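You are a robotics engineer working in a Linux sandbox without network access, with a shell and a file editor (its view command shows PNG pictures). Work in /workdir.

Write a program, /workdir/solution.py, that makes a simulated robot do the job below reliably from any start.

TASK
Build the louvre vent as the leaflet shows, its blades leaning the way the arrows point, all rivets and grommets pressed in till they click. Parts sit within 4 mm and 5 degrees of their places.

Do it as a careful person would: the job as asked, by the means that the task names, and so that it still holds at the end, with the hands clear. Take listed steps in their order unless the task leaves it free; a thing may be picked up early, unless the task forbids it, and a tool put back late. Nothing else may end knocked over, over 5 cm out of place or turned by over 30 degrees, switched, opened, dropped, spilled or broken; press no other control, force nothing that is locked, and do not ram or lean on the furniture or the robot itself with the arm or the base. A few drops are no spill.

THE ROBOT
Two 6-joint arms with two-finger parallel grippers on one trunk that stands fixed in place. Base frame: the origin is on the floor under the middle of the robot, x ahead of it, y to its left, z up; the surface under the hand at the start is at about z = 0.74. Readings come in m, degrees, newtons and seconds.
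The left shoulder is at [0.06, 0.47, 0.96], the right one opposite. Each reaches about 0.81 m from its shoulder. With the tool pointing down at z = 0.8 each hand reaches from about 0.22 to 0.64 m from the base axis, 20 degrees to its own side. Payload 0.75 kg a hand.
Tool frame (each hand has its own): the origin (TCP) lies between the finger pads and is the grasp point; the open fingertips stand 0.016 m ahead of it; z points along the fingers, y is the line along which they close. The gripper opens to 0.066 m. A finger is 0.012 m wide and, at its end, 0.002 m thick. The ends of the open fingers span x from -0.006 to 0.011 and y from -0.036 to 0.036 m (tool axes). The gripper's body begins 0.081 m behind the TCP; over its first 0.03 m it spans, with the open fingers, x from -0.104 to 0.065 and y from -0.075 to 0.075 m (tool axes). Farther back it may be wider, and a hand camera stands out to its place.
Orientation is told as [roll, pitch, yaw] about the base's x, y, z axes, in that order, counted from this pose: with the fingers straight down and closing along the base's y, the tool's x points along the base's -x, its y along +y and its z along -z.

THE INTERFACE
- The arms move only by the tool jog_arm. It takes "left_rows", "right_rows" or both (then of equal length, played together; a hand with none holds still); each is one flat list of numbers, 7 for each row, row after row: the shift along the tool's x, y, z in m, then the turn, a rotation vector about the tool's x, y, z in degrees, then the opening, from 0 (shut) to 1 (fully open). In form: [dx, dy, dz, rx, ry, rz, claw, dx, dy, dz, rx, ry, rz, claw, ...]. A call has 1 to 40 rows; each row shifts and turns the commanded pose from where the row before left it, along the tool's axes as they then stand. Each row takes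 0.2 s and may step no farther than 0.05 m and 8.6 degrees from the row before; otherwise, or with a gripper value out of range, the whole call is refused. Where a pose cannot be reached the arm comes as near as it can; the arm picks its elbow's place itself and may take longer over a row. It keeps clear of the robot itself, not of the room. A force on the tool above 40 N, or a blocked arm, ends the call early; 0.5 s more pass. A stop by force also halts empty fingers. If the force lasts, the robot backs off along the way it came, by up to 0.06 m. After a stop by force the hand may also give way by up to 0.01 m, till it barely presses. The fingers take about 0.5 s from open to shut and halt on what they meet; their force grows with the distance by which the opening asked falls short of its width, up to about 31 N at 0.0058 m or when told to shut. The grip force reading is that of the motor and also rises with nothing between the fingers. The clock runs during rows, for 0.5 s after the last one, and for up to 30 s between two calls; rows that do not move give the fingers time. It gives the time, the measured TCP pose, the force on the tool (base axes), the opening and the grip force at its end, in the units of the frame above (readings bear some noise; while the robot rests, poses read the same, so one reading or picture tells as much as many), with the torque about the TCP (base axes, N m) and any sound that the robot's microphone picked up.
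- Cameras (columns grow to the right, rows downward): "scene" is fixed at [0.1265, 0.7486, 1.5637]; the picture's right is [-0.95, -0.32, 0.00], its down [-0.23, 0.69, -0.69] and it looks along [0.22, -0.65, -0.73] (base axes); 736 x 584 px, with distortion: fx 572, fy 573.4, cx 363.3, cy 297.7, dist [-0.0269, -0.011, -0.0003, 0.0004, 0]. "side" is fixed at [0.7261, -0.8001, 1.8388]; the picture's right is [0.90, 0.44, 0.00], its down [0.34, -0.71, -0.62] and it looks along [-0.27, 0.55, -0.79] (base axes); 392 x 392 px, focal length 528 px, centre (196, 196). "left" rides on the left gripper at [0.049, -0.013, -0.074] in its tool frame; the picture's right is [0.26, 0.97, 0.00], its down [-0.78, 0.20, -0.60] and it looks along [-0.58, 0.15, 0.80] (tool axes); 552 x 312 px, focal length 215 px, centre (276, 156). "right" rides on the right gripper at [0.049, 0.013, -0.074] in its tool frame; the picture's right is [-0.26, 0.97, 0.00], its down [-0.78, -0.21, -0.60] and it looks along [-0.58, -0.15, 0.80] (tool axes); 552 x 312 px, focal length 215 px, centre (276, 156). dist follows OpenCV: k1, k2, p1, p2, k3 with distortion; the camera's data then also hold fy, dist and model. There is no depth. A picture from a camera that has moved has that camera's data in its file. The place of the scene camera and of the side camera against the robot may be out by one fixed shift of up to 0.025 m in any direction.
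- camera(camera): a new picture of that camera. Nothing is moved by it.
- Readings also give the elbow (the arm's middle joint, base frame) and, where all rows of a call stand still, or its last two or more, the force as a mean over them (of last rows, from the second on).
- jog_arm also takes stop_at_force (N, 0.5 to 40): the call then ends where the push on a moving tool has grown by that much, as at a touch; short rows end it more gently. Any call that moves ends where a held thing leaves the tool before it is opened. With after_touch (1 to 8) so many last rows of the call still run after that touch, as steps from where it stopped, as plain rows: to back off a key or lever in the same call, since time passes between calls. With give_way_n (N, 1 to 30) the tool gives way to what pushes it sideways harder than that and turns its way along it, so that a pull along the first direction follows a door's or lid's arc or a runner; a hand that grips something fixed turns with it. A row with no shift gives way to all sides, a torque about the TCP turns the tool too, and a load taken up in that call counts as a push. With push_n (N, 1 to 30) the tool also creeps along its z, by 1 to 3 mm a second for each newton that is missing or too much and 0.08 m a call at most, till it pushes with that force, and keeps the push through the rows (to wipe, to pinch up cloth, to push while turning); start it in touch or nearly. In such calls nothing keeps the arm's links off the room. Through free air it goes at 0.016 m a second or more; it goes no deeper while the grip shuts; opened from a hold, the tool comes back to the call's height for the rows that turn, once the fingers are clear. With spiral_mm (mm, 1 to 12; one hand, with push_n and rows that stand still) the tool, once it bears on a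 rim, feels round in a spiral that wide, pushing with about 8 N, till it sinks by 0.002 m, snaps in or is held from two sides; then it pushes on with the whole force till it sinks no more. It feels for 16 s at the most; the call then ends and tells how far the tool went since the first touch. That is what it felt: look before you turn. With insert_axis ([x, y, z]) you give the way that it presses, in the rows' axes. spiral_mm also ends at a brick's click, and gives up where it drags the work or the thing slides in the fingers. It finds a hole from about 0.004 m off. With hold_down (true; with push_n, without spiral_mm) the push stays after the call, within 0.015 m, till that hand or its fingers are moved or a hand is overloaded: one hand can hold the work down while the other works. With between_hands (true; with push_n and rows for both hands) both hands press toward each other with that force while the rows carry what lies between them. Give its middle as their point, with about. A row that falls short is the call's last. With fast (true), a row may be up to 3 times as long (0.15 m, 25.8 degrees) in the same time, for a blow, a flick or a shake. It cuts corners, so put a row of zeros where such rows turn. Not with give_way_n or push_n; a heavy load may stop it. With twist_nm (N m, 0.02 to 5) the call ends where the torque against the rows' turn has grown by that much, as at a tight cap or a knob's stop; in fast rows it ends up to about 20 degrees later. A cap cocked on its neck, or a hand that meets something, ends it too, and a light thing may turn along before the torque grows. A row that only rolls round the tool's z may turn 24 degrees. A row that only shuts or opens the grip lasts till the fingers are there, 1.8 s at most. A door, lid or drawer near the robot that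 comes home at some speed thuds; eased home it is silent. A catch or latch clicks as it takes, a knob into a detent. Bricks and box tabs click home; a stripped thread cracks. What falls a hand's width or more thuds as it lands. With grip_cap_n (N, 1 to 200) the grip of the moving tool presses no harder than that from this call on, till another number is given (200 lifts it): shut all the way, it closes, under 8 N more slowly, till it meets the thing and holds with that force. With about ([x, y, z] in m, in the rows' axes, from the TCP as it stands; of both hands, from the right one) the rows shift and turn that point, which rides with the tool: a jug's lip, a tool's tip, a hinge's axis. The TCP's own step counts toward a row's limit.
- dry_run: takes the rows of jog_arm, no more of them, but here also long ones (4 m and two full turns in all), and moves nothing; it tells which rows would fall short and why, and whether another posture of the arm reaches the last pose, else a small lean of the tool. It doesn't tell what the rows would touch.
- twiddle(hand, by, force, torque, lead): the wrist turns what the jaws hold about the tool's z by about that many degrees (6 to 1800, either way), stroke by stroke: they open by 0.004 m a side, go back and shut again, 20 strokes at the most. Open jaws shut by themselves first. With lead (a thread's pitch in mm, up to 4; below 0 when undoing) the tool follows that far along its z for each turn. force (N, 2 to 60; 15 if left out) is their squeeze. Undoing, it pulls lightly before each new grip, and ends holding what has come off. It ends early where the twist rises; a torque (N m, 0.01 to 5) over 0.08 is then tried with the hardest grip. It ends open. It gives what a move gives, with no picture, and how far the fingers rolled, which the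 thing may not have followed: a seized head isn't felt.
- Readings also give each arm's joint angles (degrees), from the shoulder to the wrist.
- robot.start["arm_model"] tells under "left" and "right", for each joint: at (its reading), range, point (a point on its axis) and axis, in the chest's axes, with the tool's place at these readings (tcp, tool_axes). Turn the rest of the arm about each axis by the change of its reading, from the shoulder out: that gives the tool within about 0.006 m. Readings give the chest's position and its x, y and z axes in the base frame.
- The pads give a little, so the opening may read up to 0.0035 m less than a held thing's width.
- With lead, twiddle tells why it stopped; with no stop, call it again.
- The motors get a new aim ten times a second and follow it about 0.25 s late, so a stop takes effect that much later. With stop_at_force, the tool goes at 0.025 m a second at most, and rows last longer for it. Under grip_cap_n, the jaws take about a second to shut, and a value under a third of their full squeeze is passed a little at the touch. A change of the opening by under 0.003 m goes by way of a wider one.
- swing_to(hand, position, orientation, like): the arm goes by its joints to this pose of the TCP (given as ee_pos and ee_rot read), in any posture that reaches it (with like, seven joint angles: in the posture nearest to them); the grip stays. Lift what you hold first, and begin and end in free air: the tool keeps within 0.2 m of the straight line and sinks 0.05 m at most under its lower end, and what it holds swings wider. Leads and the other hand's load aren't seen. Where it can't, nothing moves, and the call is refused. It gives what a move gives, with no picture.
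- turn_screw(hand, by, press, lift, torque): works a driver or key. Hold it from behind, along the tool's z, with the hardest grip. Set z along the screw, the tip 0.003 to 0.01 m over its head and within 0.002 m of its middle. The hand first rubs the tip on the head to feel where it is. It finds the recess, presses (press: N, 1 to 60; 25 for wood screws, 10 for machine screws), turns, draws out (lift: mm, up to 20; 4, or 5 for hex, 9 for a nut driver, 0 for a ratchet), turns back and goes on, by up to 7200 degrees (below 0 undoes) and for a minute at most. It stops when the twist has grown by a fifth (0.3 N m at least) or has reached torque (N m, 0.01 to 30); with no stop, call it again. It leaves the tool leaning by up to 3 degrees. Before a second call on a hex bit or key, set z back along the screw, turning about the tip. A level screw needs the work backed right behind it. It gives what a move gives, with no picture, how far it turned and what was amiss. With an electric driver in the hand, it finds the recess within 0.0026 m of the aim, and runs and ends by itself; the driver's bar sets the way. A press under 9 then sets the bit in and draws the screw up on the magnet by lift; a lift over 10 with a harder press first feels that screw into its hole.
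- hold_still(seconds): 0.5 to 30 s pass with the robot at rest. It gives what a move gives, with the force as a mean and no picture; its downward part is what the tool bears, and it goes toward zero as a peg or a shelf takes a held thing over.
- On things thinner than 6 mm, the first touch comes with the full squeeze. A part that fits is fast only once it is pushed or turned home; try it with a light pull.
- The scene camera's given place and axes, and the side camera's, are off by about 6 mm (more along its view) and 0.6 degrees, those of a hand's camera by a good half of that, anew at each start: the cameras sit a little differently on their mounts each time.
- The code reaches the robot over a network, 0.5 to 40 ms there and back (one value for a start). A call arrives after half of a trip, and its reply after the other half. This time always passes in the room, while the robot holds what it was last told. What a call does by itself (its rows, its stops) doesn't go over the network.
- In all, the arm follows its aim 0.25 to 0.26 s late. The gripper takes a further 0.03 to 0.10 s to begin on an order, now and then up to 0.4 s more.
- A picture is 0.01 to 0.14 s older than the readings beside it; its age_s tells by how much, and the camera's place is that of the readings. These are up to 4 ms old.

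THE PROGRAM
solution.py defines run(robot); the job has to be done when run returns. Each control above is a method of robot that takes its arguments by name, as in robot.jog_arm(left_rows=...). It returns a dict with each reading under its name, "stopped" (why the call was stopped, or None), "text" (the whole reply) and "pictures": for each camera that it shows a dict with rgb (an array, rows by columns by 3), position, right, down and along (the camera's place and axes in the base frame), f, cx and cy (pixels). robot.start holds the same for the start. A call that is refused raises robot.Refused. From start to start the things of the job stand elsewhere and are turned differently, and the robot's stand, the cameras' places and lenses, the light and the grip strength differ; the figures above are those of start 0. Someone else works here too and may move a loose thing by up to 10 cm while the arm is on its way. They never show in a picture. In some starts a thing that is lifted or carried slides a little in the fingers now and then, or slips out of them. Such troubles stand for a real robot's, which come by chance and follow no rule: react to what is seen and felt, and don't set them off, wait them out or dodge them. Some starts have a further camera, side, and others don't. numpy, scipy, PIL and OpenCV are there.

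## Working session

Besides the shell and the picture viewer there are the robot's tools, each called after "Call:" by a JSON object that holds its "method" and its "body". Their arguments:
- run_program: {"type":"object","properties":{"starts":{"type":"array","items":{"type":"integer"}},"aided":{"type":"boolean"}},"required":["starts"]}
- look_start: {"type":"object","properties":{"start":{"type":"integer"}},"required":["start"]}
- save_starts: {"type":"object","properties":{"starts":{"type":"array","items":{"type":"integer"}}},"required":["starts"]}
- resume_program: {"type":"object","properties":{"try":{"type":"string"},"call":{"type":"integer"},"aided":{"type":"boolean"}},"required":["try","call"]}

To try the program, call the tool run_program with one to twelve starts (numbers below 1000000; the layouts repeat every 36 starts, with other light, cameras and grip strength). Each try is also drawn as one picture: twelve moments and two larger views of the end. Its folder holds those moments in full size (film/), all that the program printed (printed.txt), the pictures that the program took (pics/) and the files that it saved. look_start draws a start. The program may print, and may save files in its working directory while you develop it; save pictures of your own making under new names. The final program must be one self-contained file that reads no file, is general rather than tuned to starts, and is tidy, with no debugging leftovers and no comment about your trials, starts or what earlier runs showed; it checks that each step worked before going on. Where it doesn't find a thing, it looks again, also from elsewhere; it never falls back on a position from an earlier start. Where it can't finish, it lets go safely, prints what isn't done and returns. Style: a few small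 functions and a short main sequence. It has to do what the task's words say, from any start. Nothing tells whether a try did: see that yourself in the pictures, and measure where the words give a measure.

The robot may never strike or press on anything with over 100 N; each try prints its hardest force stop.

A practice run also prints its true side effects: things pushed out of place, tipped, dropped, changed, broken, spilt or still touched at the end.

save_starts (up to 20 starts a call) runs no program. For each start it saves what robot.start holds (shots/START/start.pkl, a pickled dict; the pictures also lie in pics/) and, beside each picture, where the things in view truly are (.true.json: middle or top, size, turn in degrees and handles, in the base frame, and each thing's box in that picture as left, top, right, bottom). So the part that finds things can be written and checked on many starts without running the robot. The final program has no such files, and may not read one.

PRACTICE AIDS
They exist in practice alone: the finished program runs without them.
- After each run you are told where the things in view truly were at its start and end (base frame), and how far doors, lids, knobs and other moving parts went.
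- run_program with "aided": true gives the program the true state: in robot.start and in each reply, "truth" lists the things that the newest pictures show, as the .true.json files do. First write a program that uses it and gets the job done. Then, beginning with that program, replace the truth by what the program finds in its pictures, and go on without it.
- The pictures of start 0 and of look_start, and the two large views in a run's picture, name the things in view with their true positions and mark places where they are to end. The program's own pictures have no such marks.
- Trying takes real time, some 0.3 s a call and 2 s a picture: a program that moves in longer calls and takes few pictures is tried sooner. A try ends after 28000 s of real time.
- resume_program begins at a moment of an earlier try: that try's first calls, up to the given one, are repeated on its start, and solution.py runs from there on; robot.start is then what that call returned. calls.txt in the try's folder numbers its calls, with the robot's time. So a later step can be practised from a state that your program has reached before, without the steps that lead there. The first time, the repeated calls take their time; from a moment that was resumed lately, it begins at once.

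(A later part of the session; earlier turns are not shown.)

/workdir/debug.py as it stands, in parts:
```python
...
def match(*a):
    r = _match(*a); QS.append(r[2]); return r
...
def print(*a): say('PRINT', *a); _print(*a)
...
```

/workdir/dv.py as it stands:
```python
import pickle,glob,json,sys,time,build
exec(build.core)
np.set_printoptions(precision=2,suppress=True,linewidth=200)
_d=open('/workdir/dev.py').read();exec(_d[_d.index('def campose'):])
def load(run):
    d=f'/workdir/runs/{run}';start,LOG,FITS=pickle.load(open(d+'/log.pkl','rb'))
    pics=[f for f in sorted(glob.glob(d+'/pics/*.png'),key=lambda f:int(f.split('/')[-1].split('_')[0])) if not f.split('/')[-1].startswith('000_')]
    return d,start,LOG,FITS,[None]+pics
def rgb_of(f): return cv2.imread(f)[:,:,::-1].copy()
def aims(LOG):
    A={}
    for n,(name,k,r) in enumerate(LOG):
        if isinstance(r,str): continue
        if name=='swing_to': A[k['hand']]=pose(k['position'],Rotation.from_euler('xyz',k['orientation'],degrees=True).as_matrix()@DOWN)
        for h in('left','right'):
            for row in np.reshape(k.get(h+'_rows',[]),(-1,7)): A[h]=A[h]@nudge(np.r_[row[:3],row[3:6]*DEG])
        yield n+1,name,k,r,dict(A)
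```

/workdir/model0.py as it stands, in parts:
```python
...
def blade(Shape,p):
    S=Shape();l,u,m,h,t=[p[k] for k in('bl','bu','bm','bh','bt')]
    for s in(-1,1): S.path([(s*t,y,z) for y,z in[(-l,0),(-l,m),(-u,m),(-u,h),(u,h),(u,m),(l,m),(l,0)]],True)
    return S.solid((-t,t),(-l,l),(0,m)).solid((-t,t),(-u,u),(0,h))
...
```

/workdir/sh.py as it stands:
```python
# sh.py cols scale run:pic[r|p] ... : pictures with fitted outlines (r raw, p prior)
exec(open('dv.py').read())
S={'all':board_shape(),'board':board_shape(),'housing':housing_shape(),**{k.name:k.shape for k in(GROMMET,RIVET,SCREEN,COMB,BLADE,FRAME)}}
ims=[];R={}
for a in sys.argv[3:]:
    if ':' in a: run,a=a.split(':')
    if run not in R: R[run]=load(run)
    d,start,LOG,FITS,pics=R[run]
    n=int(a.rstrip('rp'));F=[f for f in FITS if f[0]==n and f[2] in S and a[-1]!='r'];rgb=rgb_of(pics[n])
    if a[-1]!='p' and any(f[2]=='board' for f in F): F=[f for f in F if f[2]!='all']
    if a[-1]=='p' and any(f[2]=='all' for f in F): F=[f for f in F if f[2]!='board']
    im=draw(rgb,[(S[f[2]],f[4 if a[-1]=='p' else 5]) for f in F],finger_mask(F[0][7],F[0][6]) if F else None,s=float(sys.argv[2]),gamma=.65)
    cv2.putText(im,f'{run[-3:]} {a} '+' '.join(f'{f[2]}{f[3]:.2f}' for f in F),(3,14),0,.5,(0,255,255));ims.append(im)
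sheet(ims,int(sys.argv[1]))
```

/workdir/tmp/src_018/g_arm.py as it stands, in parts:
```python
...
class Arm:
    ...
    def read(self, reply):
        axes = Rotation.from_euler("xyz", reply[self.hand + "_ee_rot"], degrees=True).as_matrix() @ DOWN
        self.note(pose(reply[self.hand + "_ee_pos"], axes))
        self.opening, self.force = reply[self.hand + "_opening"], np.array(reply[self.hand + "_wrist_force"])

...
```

View /workdir/tmp/a.png

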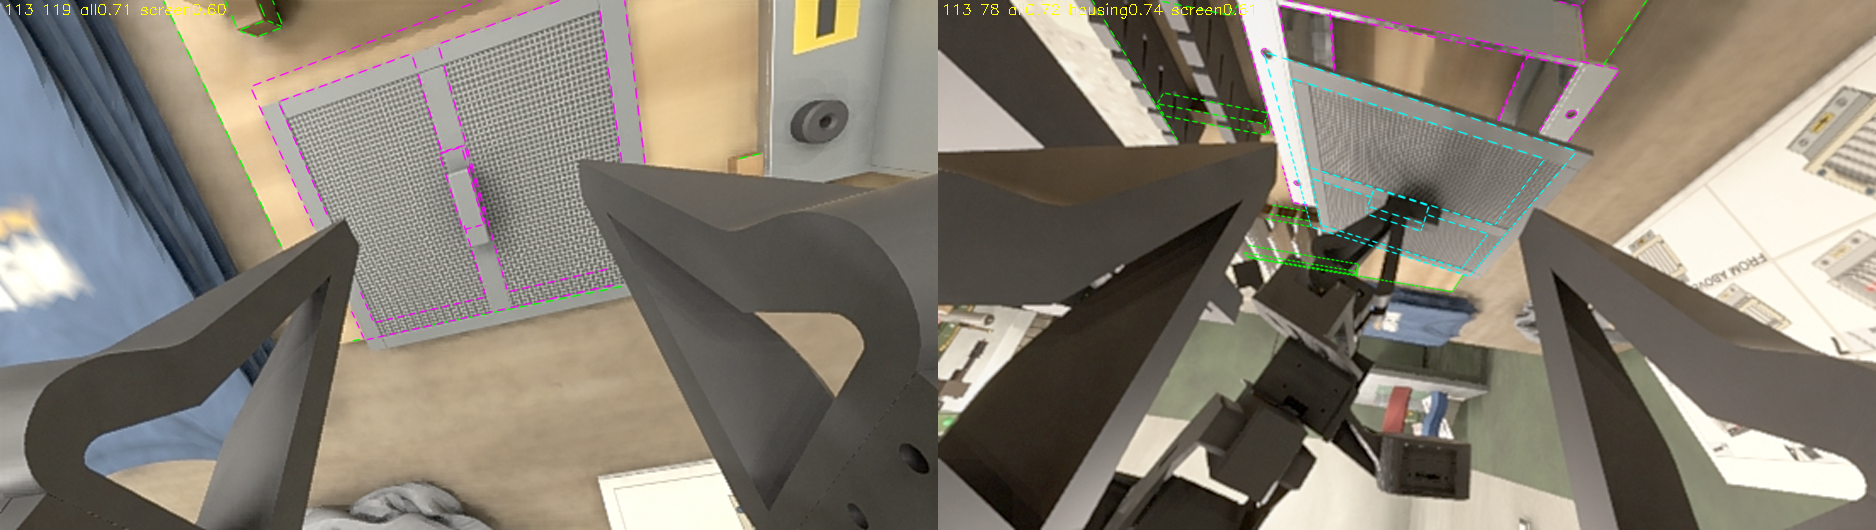

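```bash
cd /workdir; grep -n -e "next_move.*blade" -e TROUBLE -e "^sits.*blade" -e thumb runs/018_start134/log.txt | cut -c1-150; echo; tail -32 runs/018_start113/log.txt | cut -c1-330
```

```text
207:thumb [call 249 t472] 
296:thumb [call 352 t641] 
514:next_move -> [call 493 t820] blade right cost 3.9 lean 10>38 from [ -65.  -285.5    0. ] to [-0.4  0.  33.2] final True
604:sits -> [call 536 t874] True blade [ 0.5 -0.2  2.4  0.3 -1.7 -0.2]
605:next_move -> [call 536 t874] blade right cost 3.9 lean 10>38 from [ -96.  -285.5    0. ] to [-24.7  -0.   33. ] final True
704:sits -> [call 581 t936] False blade [ 0.6  0.5  5.  -0.5 -0.6  0.2]
705:thumb [call 581 t936] 
711:sits -> [call 589 t958] True blade [ 0.5  0.   2.9  0.1 -0.5 -0.2]
712:next_move -> [call 589 t958] blade right cost 3.9 lean 10>38 from [-127.  -285.5    0. ] to [-48.8  -0.3  33. ] final True
807:sits -> [call 628 t1000] True blade [ 0.1  0.1 -3.7  0.5  0.2  0.3]
808:next_move -> [call 628 t1000] blade right cost 4.0 lean 10>38 from [-158.  -285.5    0. ] to [70.7  0.1 33. ] final True
898:sits -> [call 672 t1054] True blade [-0.6  0.3 -2.2 -0.1  0.9  0.4]
899:next_move -> [call 672 t1054] blade right cost 3.9 lean 10>38 from [-189.  -285.5   -0. ] to [46.8  0.2 32.9] final True
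990:sits -> [call 719 t1122] False blade [ 1.2 -0.5  5.2 -0.4 -1.4  0.1]
991:thumb [call 719 t1122] 
1002:sits -> [call 730 t1158] False blade [ 1.6 -0.5  4.2  0.4 -1.2 -0. ]
1003:TROUBLE [call 730 t1158] put the blade does not sit in its place
1014:next_move -> [call 736 t1168] blade left cost 6.4 lean 39>38 from [45.6 -0.2 37.7] to [46.8  0.2 32.9] final True
1022:TROUBLE [call 747 t1185] pick the blade is not where it was
1033:next_move -> [call 753 t1196] blade left cost 6.7 lean 39>38 from [45.5 -0.3 38. ] to [46.8  0.2 32.9] final True
1041:TROUBLE [call 764 t1213] pick the blade is not where it was
1052:next_move -> [call 770 t1224] blade right cost 6.7 lean 39>38 from [45.1 -0.3 38.6] to [46.8  0.2 32.9] final True
1143:sits -> [call 819 t1291] False blade [ 1.6 -0.3  5.  -0.3 -1.4 -0.2]
1144:thumb [call 819 t1291] 
1155:sits -> [call 830 t1328] False blade [ 1.5  0.3  3.8  0.2 -0.8 -0.1]
1156:TROUBLE [call 830 t1328] put the blade does not sit in its place
1167:next_move -> [call 836 t1337] blade right cost 7.0 lean 38>37 from [46.5  0.8 36.9] to [46.8  0.2 32.9] final True
1253:sits -> [call 880 t1392] True blade [ 0.1 -0.2  3.  -0.1 -0.1 -0.2]
1254:next_move -> [call 880 t1392] blade right cost 3.9 lean 10>38 from [-220.  -285.5    0. ] to [23.5  0.1 33.1] final True
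1404:sits -> [call 958 t1474] True blade [-0.1 -0.2  3.4  0.2 -0.3  0. ]

    pic 496 l frame q0.72 [-0.1  0.1  0.  -0.  -0.   0. ]
    pic 497 l all q0.62/0.63 [ 0.3 -0.1 -0.1 -0.   0.  -0. ]
    pic 497 l frame q0.72 [-0.2 -0.   0.1  0.  -0.  -0. ]
take_hold -> [call 1347 t1869] True board opening 14.0 err [-0.5 -0.  -0.7  0.1 -0.2 -0. ] q [65.6 43.4 80.4 -6.9 55.3 64.6]
  ! call 1354 t1876.2 stopped in row 2 (left hand): the held thing left the tool; the commanded pose is now the measured one stopped in row 2 (left hand): the held thing left the tool; the commanded pose is now the measured one
TROUBLE [call 1354 t1876] pull the left arm was stopped
PRINT the left arm was stopped; that was attempt 1
recover [call 1354 t1876] 
    pic 498 l all q0.61/0.61 [-6.1  2.9  1.   0.1  0.1  0.8]
    pic 498 l frame q0.76 [-0.1 -0.1 -0.2  0.   0.1  0. ]
    pic 498 l housing q0.39 [0. 0. 0. 0. 0. 0.]
    best pic 499 q0.63 (array([512.3, -31.7, 756.2]), array([-0. ,  0.1,  1. ]), -1)
    pic 499 l all q0.63 [-3.6 -0.1  0.   1.1  0.5  0. ]
next_leg -> [call 1362 t1891] right rail [-181.3  -54.7   21. ] leg [49.4 -0.1  0. ] left [64.2  0.7  2.8 -0.1  0.3  1.3]
    pic 500 r all q0.63/0.62 [ 1.4 -1.   4.1 -0.   0.6  0.2]
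    pic 500 r frame q0.72 [-0.2 -0.2 -0.   0.  -0.1 -0. ]
    pic 501 r all q0.61/0.61 [ 0.  -0.2  1.2  0.   0.   0. ]
    pic 501 r frame q0.70 [-0.  -0.   0.1 -0.   0.   0. ]
take_hold -> [call 1372 t1913] True board opening 13.6 err [ 0.3 -0.5 -0.4  0.  -0.1  0.1] q [53.4 38.4 89.2  4.3 53.1 55.4]
pull -> [call 1381 t1922] [49.4 -0.1  0. ] F [ 3.   2.6 -0.8]
    pic 502 r all q0.57/0.58 [-4.6 -0.9  3.5  0.1  0.6 -0.2]
    pic 502 r frame q0.74 [-0.1  0.   0.   0.   0.2  0. ]
next_leg -> [call 1385 t1928] left rail [-181.3   54.7   21. ] leg [13.6 -0.7  0. ] left [13.4 -5.1  2.9 -0.1  0.3 -1.3]
    pic 503 l all q0.64 [-2.2 -1.2  3.6 -0.2  0.2 -0.1]
    pic 503 l frame q0.70 [-0.   0.1 -0.  -0.  -0.   0. ]
    pic 504 l all q0.66 [-0.2 -0.2  0.3 -0.   0.1  0. ]
    pic 504 l frame q0.70 [-0.1 -0.   0.1  0.  -0.  -0. ]
take_hold -> [call 1392 t1948] True board opening 13.7 err [ 0.2  0.2  0.3 -0.1 -0.1  0.1] q [57.1 52.9 61.8 -6.8 64.7 56.6]
pull -> [call 1396 t1952] [13.6 -0.7  0. ] F [-3.4  4.2  0.3]
    pic 505 l all q0.59/0.59 [-3.1 -0.9  3.  -0.1  0.3 -0.3]
    pic 505 l frame q0.74 [-0.   0.1 -0.1 -0.   0.2  0. ]
slide_board -> [call 1400 t1958] [ 1.4 -3.1  2.9 -0.1  0.2 -0.3] board [574.4 -25.6 749.3] 0.9
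```

```bash
cd /workdir; for r in runs/01[78]_start*; do python3 - $r <<'E'
import re,sys,numpy as np
L=open(sys.argv[1]+'/log.txt').read().split('\n');o=[];c=[]
num=lambda s:[float(x) for x in s.split()]
for i,l in enumerate(L):
    m=re.match(r'next_move.*blade.* to \[(.*?)\]',l)
    if m: z=num(m[1])[2]
    m=re.match(r'sits.* (\w+) blade \[(.*?)\]',l)
    if m: e=num(m[2]); sl=[float(x.split()[1]) for x in L[i-3:i] if 'sitlag' in x]; o.append(f'{z+e[2]*.8-e[0]*.6-33.7:.1f}({sl[-1] if sl else 0:.0f}){"" if m[1]=="True" else "!"}')
    m=re.match(r'sits.* (\w+) comb \[(.*?)\]',l)
    if m: c.append(num(m[2])[2])
if o: print(sys.argv[1][5:],c,z,*o)
E
done; export OMP_NUM_THREADS=1; sed -n '985,1013p' runs/018_start134/log.txt | cut -c1-110
```

```text
017_start20 [0.3, -0.4] 33.3 -1.0(1) 3.2(6)! 1.4(3) -3.0(1) -0.7(1) -2.6(0) 2.1(4)! 1.0(2)
017_start21 [-0.1, 0.2] 33.8 0.6(1) 1.0(2) 3.1(4) 0.3(1) 0.5(1) 1.0(2)
017_start28 [-0.4, 0.6] 33.8 0.4(0) 2.3(4) 2.7(4) 0.6(1) 2.2(3) 1.0(1)
017_start4 [-0.5, 0.6] 33.7 -0.5(1) 3.3(6)! 1.9(3) 2.3(3) -0.0(1) 3.1(4) 2.4(3)
017_start48 [-0.8, 0.1] 34.4 0.6(2) 0.5(1) 0.3(1) 0.1(0) 0.9(0) 0.4(1)
017_start53 [-0.7, 0.1] 33.6 0.1(1) 3.1(6)! 0.8(2) 2.7(4) -1.0(1) 3.2(6)! 2.5(4) -1.1(1)
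018_start109 [-0.2, -0.2] 34.1 0.3(1) 2.2(3) 0.4(0) 0.5(1) 0.2(0) 0.4(0)
018_start112 [0.4, -0.3] 34.2 0.2(0) -2.2(0) 0.6(0) 0.8(1) 0.8(0) 1.1(1)
018_start113 [-0.1, 0.3] 34.0 0.3(1) 2.7(3) 0.4(0) 0.7(1) 0.9(1) 1.2(1)
018_start119 [-0.7, 0.7] 33.7 0.9(1) 1.7(2) -0.3(0) -0.4(0) 0.3(1) 0.3(1)
018_start126 [-0.3, 0.8] 34.3 0.0(0) 3.1(3) 3.1(3) 0.5(0) 2.6(3) 0.5(0)
018_start128 [-1.4, -1.4] 33.6 0.1(2) 1.1(2) 1.9(3) 0.2(1) 0.7(2) -0.2(0)
018_start134 [-1.4, -0.2] 33.1 1.1(3) 2.9(6)! 1.3(3) -3.7(0) -2.1(1) 2.6(6)! 1.6(5)! 2.2(6)! 1.3(4)! 1.5(3) 2.2(4)
018_start137 [0.1, -0.1] 34.2 0.3(1) 2.5(3) 2.6(3) 1.0(1) 0.9(1) 1.3(1)
018_start138 [0.1, -0.3] 33.7 0.2(0) 0.2(1) 2.5(4) 0.2(1) 0.4(1) 0.6(1)
018_start139 [0.0, 0.8] 33.6 0.3(0) 2.4(4) -0.3(0) -0.2(0) 0.1(0) 0.3(1)
018_start142 [1.4, 1.8] 34.5 0.6(0) -0.4(0) 0.2(1) 0.0(0) -0.5(1) 0.5(0)
018_start143 [-0.2, 0.2] 33.7 -1.1(1) 3.0(5)! 1.2(3) 2.7(4) -1.1(0) -3.0(1) -2.4(1)
    pic 249 l all q0.69 [ 0.6 -1.   0.1 -0.  -0.1  0.2]
    pic 249 l comb q0.56 [ 0.2 -0.5  0.1  0.  -0.1 -0.1]
    pic 249 l comb q0.66 [ 0.1  0.   0.2  0.1 -0.   0.1]
    pic 249 l blade q0.73 [ 1.4 -0.3  0.5 -0.1 -0.9  0.5]
  sitlag 5.9
sits -> [call 719 t1122] False blade [ 1.2 -0.5  5.2 -0.4 -1.4  0.1]
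thumb [call 719 t1122] 
    pic 250 r all q0.62/0.63 [ 0.8 -1.  -0.3  0.1 -0.1 -0.2]
    pic 250 r comb q0.51 [-0.   0.2  0.1  0.   0.  -0. ]
    pic 250 r housing q0.68 [-0.1 -0.1 -0.  -0.   0.  -0. ]
    pic 250 r blade q0.65 [ 0.9  0.   4.7  0.1 -0.4  0. ]
  sitlag 4.8
    pic 251 l all q0.70 [ 1.2 -0.4  0.2 -0.1  0.3 -0.1]
    pic 251 l comb q0.61 [ 0.2 -0.1  0.   0.  -0.  -0.1]
    pic 251 l comb q0.61 [-0.1  0.5  0.1 -0.  -0.1 -0.1]
    pic 251 l blade q0.69 [ 0.9 -0.6 -0.5  0.3 -0.9 -0. ]
  sitlag 4.8
sits -> [call 730 t1158] False blade [ 1.6 -0.5  4.2  0.4 -1.2 -0. ]
TROUBLE [call 730 t1158] put the blade does not sit in its place
PRINT the blade does not sit in its place; that was attempt 1
recover [call 730 t1158] 
    pic 252 l all q0.71 [ 0.6 -0.4 -0.   0.   0.1  0.1]
    pic 252 l comb q0.60 [ 0.   0.1  0.1 -0.  -0.1 -0. ]
    pic 252 l comb q0.72 [ 0.1  0.2 -0.  -0.  -0.  -0.1]
    pic 252 l housing q0.74 [-0.2  0.1  0.1  0.1  0.   0. ]
    pic 253 l all q0.69 [ 0.1 -0.  -0.5 -0.   0.1 -0. ]
    pic 253 l comb q0.60 [ 0.1 -0.   0.1  0.  -0.  -0. ]
    pic 253 l comb q0.61 [-0.1  0.5  0.2 -0.  -0.  -0.1]
    pic 253 l blade q0.72 [ 0.3 -0.1  0.6  0.  -0.3 -0. ]
```

```bash
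cd /workdir; export OMP_NUM_THREADS=1; python3 sh.py 2 1.7 018_start134:249 250 251 251r
```

```text
(no output)
```

View /workdir/tmp/a.png

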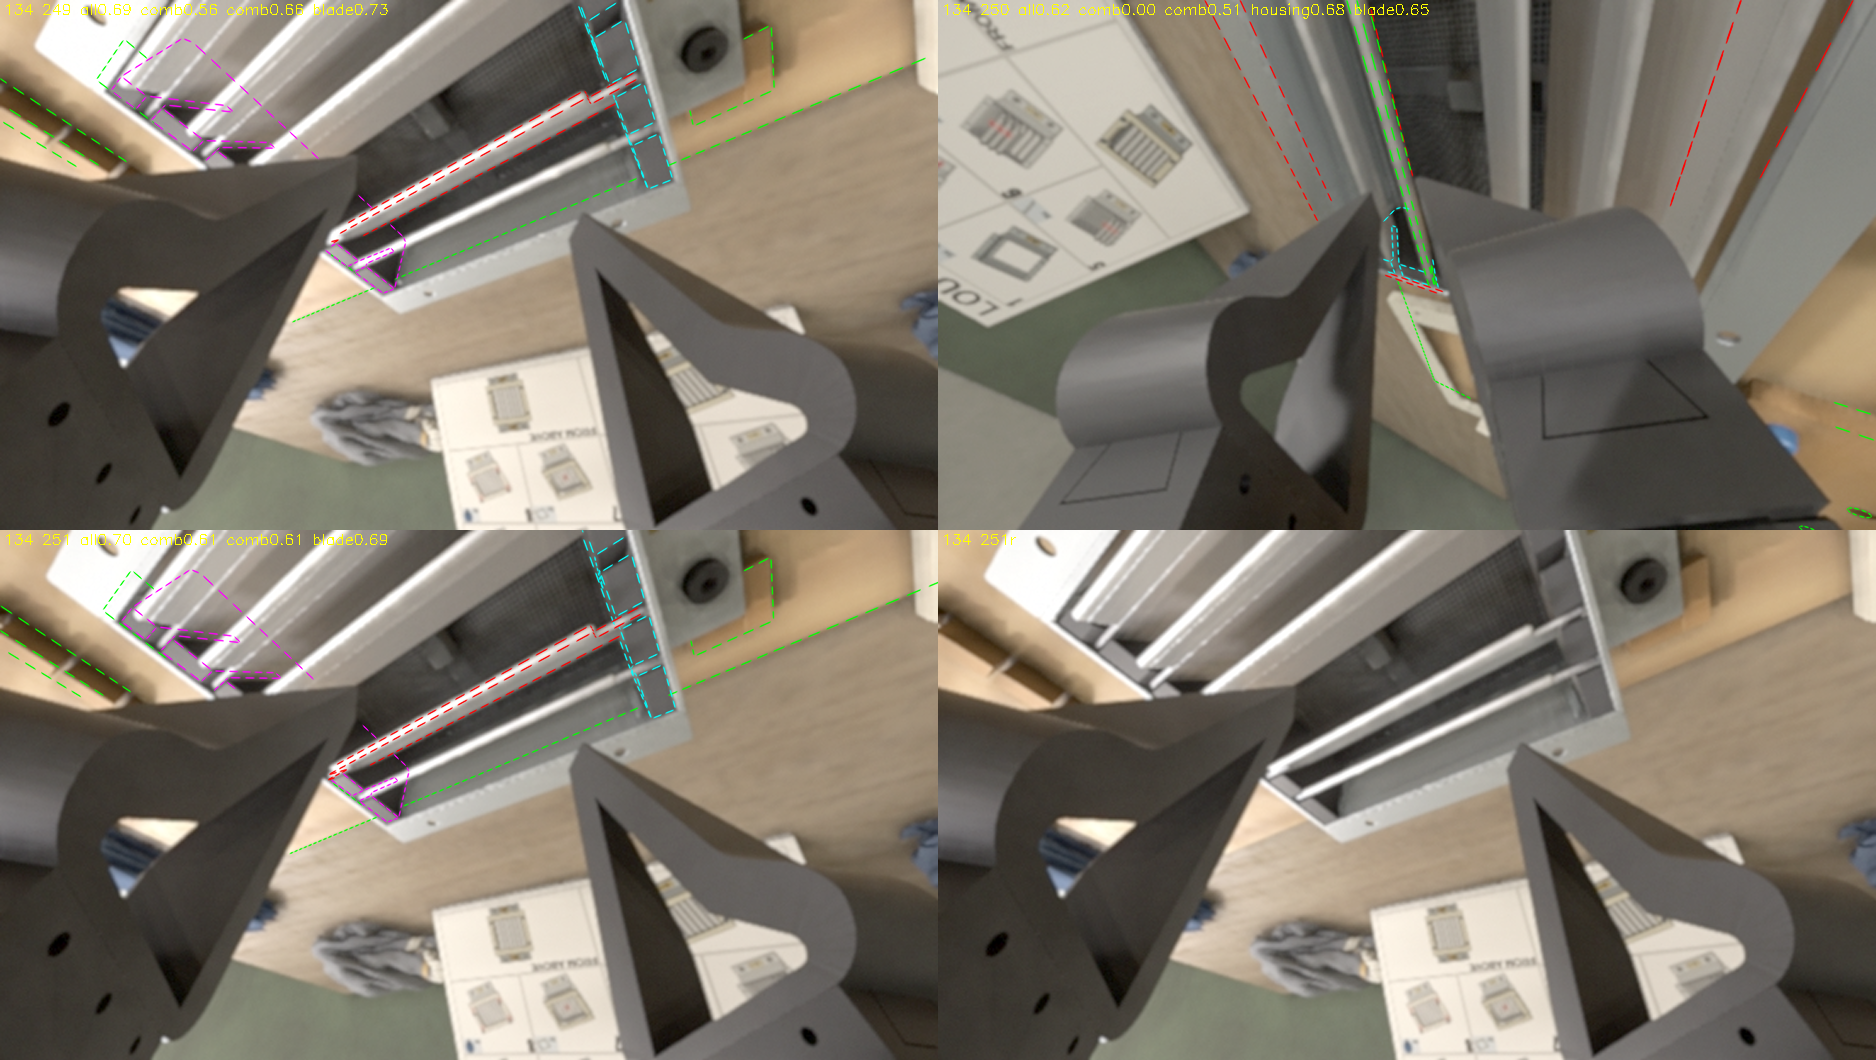

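```bash
cd /workdir; for r in runs/0*_start*; do [ -f $r/log.txt ] || continue; python3 - $r <<'E'
import re,sys
L=open(sys.argv[1]+'/log.txt').read().split('\n');last='';n=0
for i,l in enumerate(L):
    if l.startswith(('next_move','next_leg')): last=l[:110]; n+=1
    if 'left the tool' in l or 'slipped out' in l and 'TROUBLE' in l or 'thud' in l: print(sys.argv[1][5:],n,'|',last[13:75],'|',l[:110])
E
done; ls -d runs/0*_start* | wc -l; ls runs/0*_start*/log.txt | wc -l
```

```text
013_start0 1 | call 19 t66] right rail [-181.3  -54.7   21. ] leg [-36.1   0. |   ! call 29 t89.9 None heard: thud, thud
013_start13 8 | [call 412 t604] blade right cost 3.9 lean 10>37 from [ -95.7 - | TROUBLE [call 474 t694] put the blade slipped out of the hand
013_start13 9 | [call 476 t697] blade right cost 3.9 lean 10>37 from [-127.  - | TROUBLE [call 571 t822] put the blade slipped out of the hand
013_start15 9 | [call 275 t469] blade left cost 6.2 lean 38>37 from [-26.2  -0 |   ! call 321 t534.9 stopped in row 6 (left hand): the held thing left the tool; the commanded pose is now the 
013_start26 1 | call 13 t39] right rail [-181.3  -54.7   21. ] leg [-70.  -0.  |   ! call 23 t63.4 None heard: thud
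013_start26 1 | call 13 t39] right rail [-181.3  -54.7   21. ] leg [-70.  -0.  |   ! call 24 t64.3 None heard: thud
013_start26 5 | [call 116 t205] comb right cost 0.9 lean 10>10 from [-155.     |   ! call 125 t225.3 stopped in row 10 (right hand): the held thing left the tool; the commanded pose is now th
013_start8 4 | [call 108 t170] comb right cost 1.0 lean 10>10 from [-155.     |   ! call 119 t192.9 stopped in row 6 (right hand): the held thing left the tool; the commanded pose is now the
014_start26 29 | [call 830 t1407] frame left cost 9.2 lean 30>30 from [ 13.9 30 |   ! call 841 t1434.8 stopped in row 1 (left hand): the held thing left the tool; the commanded pose is now the
015_start80 30 | call 893 t1405] right rail [-181.3  -54.7   21. ] leg [59.5  0 |   ! call 906 t1431.9 stopped in row 3 (right hand): the held thing left the tool; the commanded pose is now th
015_start98 20 | [call 553 t954] comb left cost 5.6 lean 0>0 from [-210.    -0. |   ! call 568 t987.8 stopped in row 6 (left hand): the held thing left the tool; the commanded pose is now the 
015_start98 21 | [call 576 t1008] comb left cost 7.8 lean 11>10 from [-208.7    |   ! call 585 t1035.9 stopped in row 15 (left hand): the held thing left the tool; the commanded pose is now th
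016_start53 18 | [call 336 t664] screen right cost 8.8 lean 10>10 from [  42.   |   ! call 344 t685.4 stopped in row 6 (right hand): the held thing left the tool; the commanded pose is now the
018_start113 35 | call 1339 t1856] left rail [-181.3   54.7   21. ] leg [62.8 -3 |   ! call 1354 t1876.2 stopped in row 2 (left hand): the held thing left the tool; the commanded pose is now th
91
84
```

```bash
cd /workdir; ls runs/013_start26 runs/013_start8/film runs/015_start98/film; python3 - <<'E'
import cv2,glob,numpy as np
ims=[]
for r in ('013_start26','013_start8','015_start98'):
    f=sorted(glob.glob(f'runs/{r}/film/*.png'))[-1]; im=cv2.imread(f); print(f,im.shape); ims.append(cv2.resize(im[60:380,100:540],None,fx=1.45,fy=1.45,interpolation=cv2.INTER_CUBIC))
cv2.imwrite('tmp/a.png',np.hstack(ims))
E
for r in 013_start26 013_start8 015_start98; do grep -B7 "left the tool" runs/$r/log.txt | cut -c1-130| sed 's/  */ /g'; echo; done
```

```text
runs/013_start26:
calls.txt
film.png
log.pkl
log.txt
printed.txt
solution.py
sits -> [call 116 t205] True screen [ 0.3 -0.2 1.2 0.4 -0.5 0.3]
next_move -> [call 116 t205] comb right cost 0.9 lean 10>10 from [-155. -0.5 0. ] to [ 0. -86. 13.] final True
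 pic 34 r all q0.71 [ 1.4 -2.3 -0.7 -0.4 -0.2 0. ]
 pic 34 r comb q0.72 [ 0.4 0.3 0.3 0. 0.1 -0. ]
 pic 35 r all q0.71 [ 0.1 -0.1 -0.4 -0.1 0. 0.1]
 pic 35 r comb q0.72 [-0.1 0.1 0.4 0. -0. 0. ]
take_hold -> [call 123 t221] True comb opening 10.2 err [ 1. 0. 1.3 -0.1 0.1 0. ] q [ 58.8 36.6 86.3 3.7 48.1 -33.3]
 ! call 125 t225.3 stopped in row 10 (right hand): the held thing left the tool; the commanded pose is now the measured one stopp

sits -> [call 108 t170] True screen [-0.3 0.8 0.9 -0.2 -1.1 0.1]
next_move -> [call 108 t170] comb right cost 1.0 lean 10>10 from [-155. -0.5 0. ] to [ 0. -86. 13.] final True
 pic 39 r all q0.72 [-0. 0.2 0.5 0.2 -0.2 -0. ]
 pic 39 r comb q0.69 [0.5 0.4 0.3 0. 0.1 0. ]
 pic 40 r all q0.72 [-0. -0.1 -0.2 -0. 0. 0.1]
 pic 40 r comb q0.73 [ 0. -0.1 0.4 0. -0.1 0. ]
take_hold -> [call 118 t191] True comb opening 10.2 err [-0.1 -0.4 -0.5 -0. -0.1 -0.1] q [ 50.7 22.6 111.4 11.2 37. -51.9]
 ! call 119 t192.9 stopped in row 6 (right hand): the held thing left the tool; the commanded pose is now the measured one stoppe

sits -> [call 553 t954] True comb [ 0.2 0.9 0. 0.1 -0.2 0. ]
next_move -> [call 553 t954] comb left cost 5.6 lean 0>0 from [-210. -0.5 0. ] to [ 0. 86. 14.5] final True
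 pic 162 l all q0.74 [ 0.7 -0.8 0.6 0.1 -0. 0.2]
 pic 162 l comb q0.73 [-0.3 2.6 0.3 -0. 1.5 -0.2]
 pic 163 l all q0.75 [ 0.3 -0.1 0.1 0. -0. 0. ]
 pic 163 l comb q0.68 [ 0.2 0.2 0.3 0.1 -0.3 0. ]
take_hold -> [call 567 t986] True comb opening 10.1 err [ 2.6 -0.7 -1.2 0.1 0.3 -0.1] q [ 68.4 47.5 66. 1.1 64.9 162.7]
 ! call 568 t987.8 stopped in row 6 (left hand): the held thing left the tool; the commanded pose is now the measured one stopped
--
seek -> [call 576 t1008] [[-209.0, -0.0, 1.0, 1.0, 0]]
next_move -> [call 576 t1008] comb left cost 7.8 lean 11>10 from [-208.7 -0.3 0.8] to [ 0. 86. 14.5] final True
 pic 166 l all q0.73 [ 0.6 -1. 0.2 0.1 0. 0.1]
 pic 166 l comb q0.75 [-1.4 -0.8 0. -0.5 1.2 -0.2]
 pic 167 l all q0.75 [ 0.1 0. 0.1 0. -0. 0. ]
 pic 167 l comb q0.71 [ 0.1 -0.1 -0.4 0. -0.5 -0. ]
take_hold -> [call 583 t1030] True comb opening 10.2 err [-0.1 0.2 0.9 0.1 -0.1 -0.2] q [ 70.3 57. 48.2 -3.4 82.9 165.9]
 ! call 585 t1035.9 stopped in row 15 (left hand): the held thing left the tool; the commanded pose is now the measured one stopp
ls: cannot access 'runs/013_start8/film': No such file or directory
ls: cannot access 'runs/015_start98/film': No such file or directory
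Traceback (most recent call last):
  File "<stdin>", line 4, in <module>
IndexError: list index out of range
```

View /workdir/tmp/a.png

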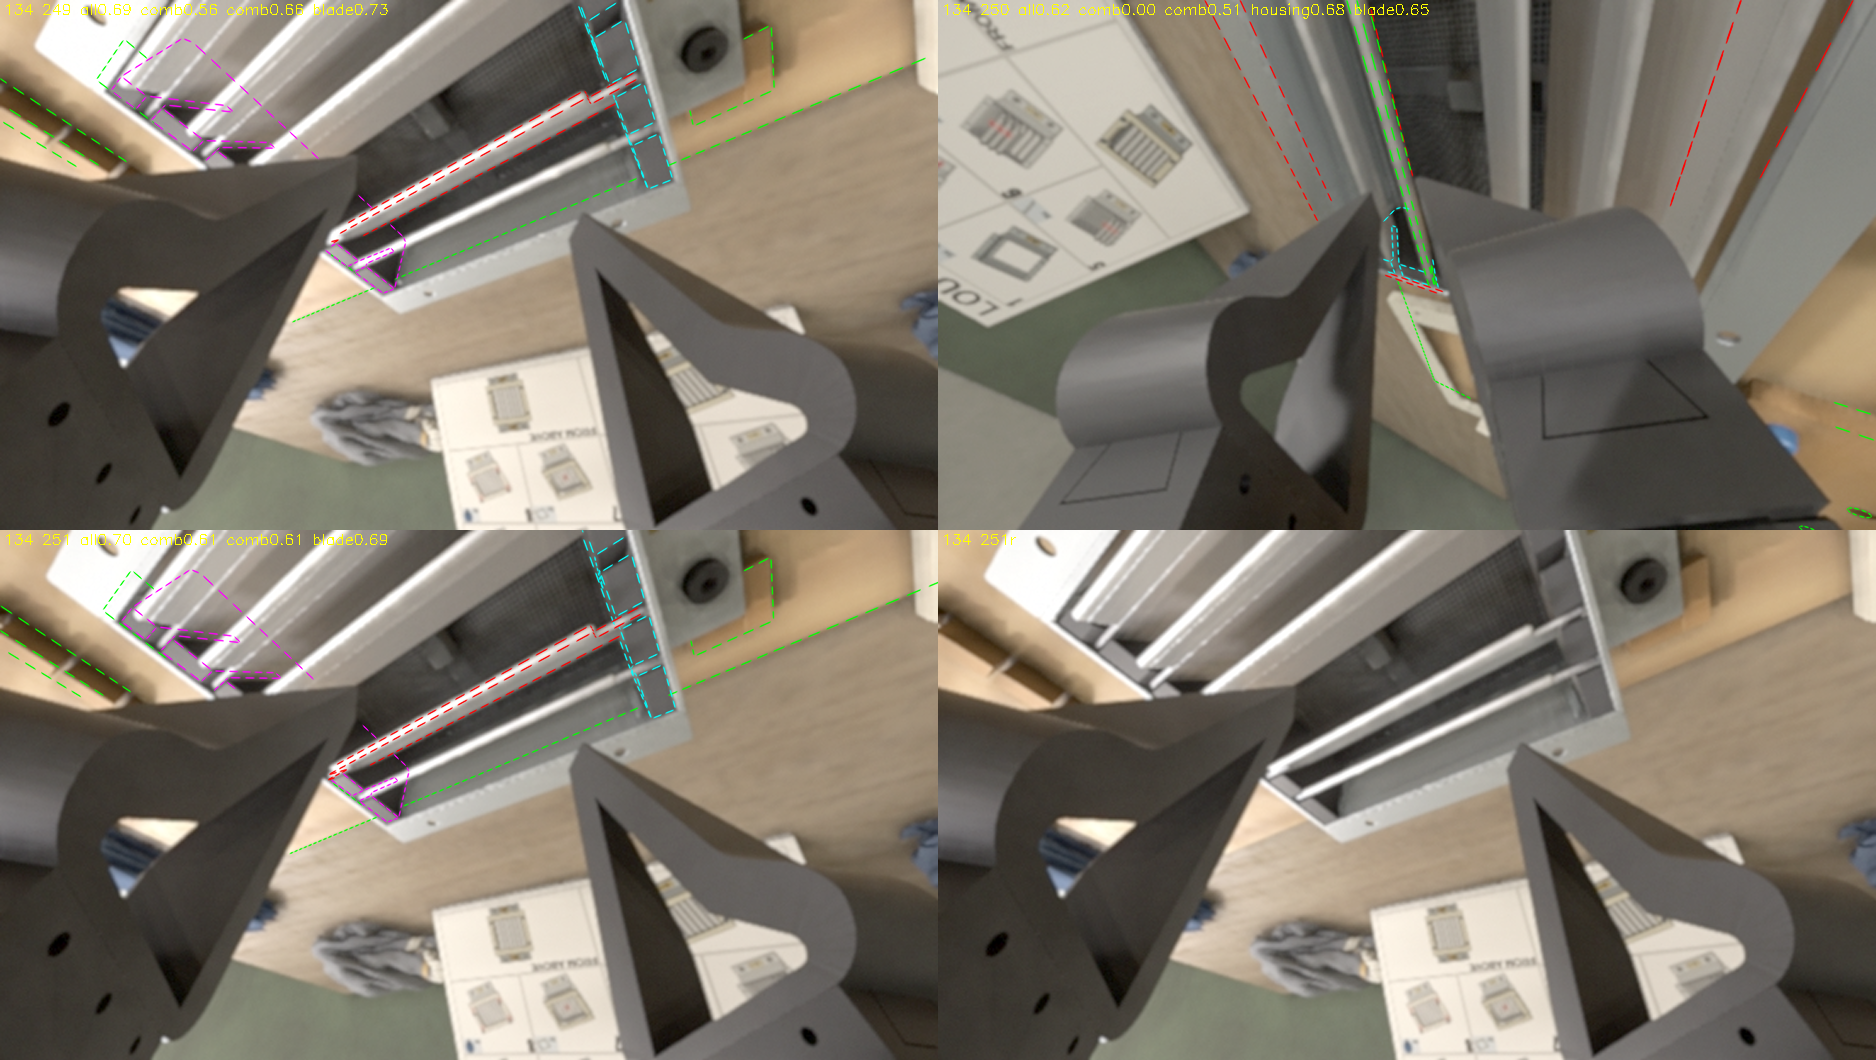

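```bash
cd /workdir; python3 - <<'E'
import cv2,glob,numpy as np
ims=[]
for r in ('013_start26','015_start98'):
    im=cv2.imread(f'runs/{r}/film.png'); print(im.shape); h=im.shape[0]; ims.append(im[int(h*.58):])
cv2.imwrite('tmp/a.png',np.vstack(ims))
E
```

```text
(1000, 1280, 3)
(1000, 1280, 3)
```

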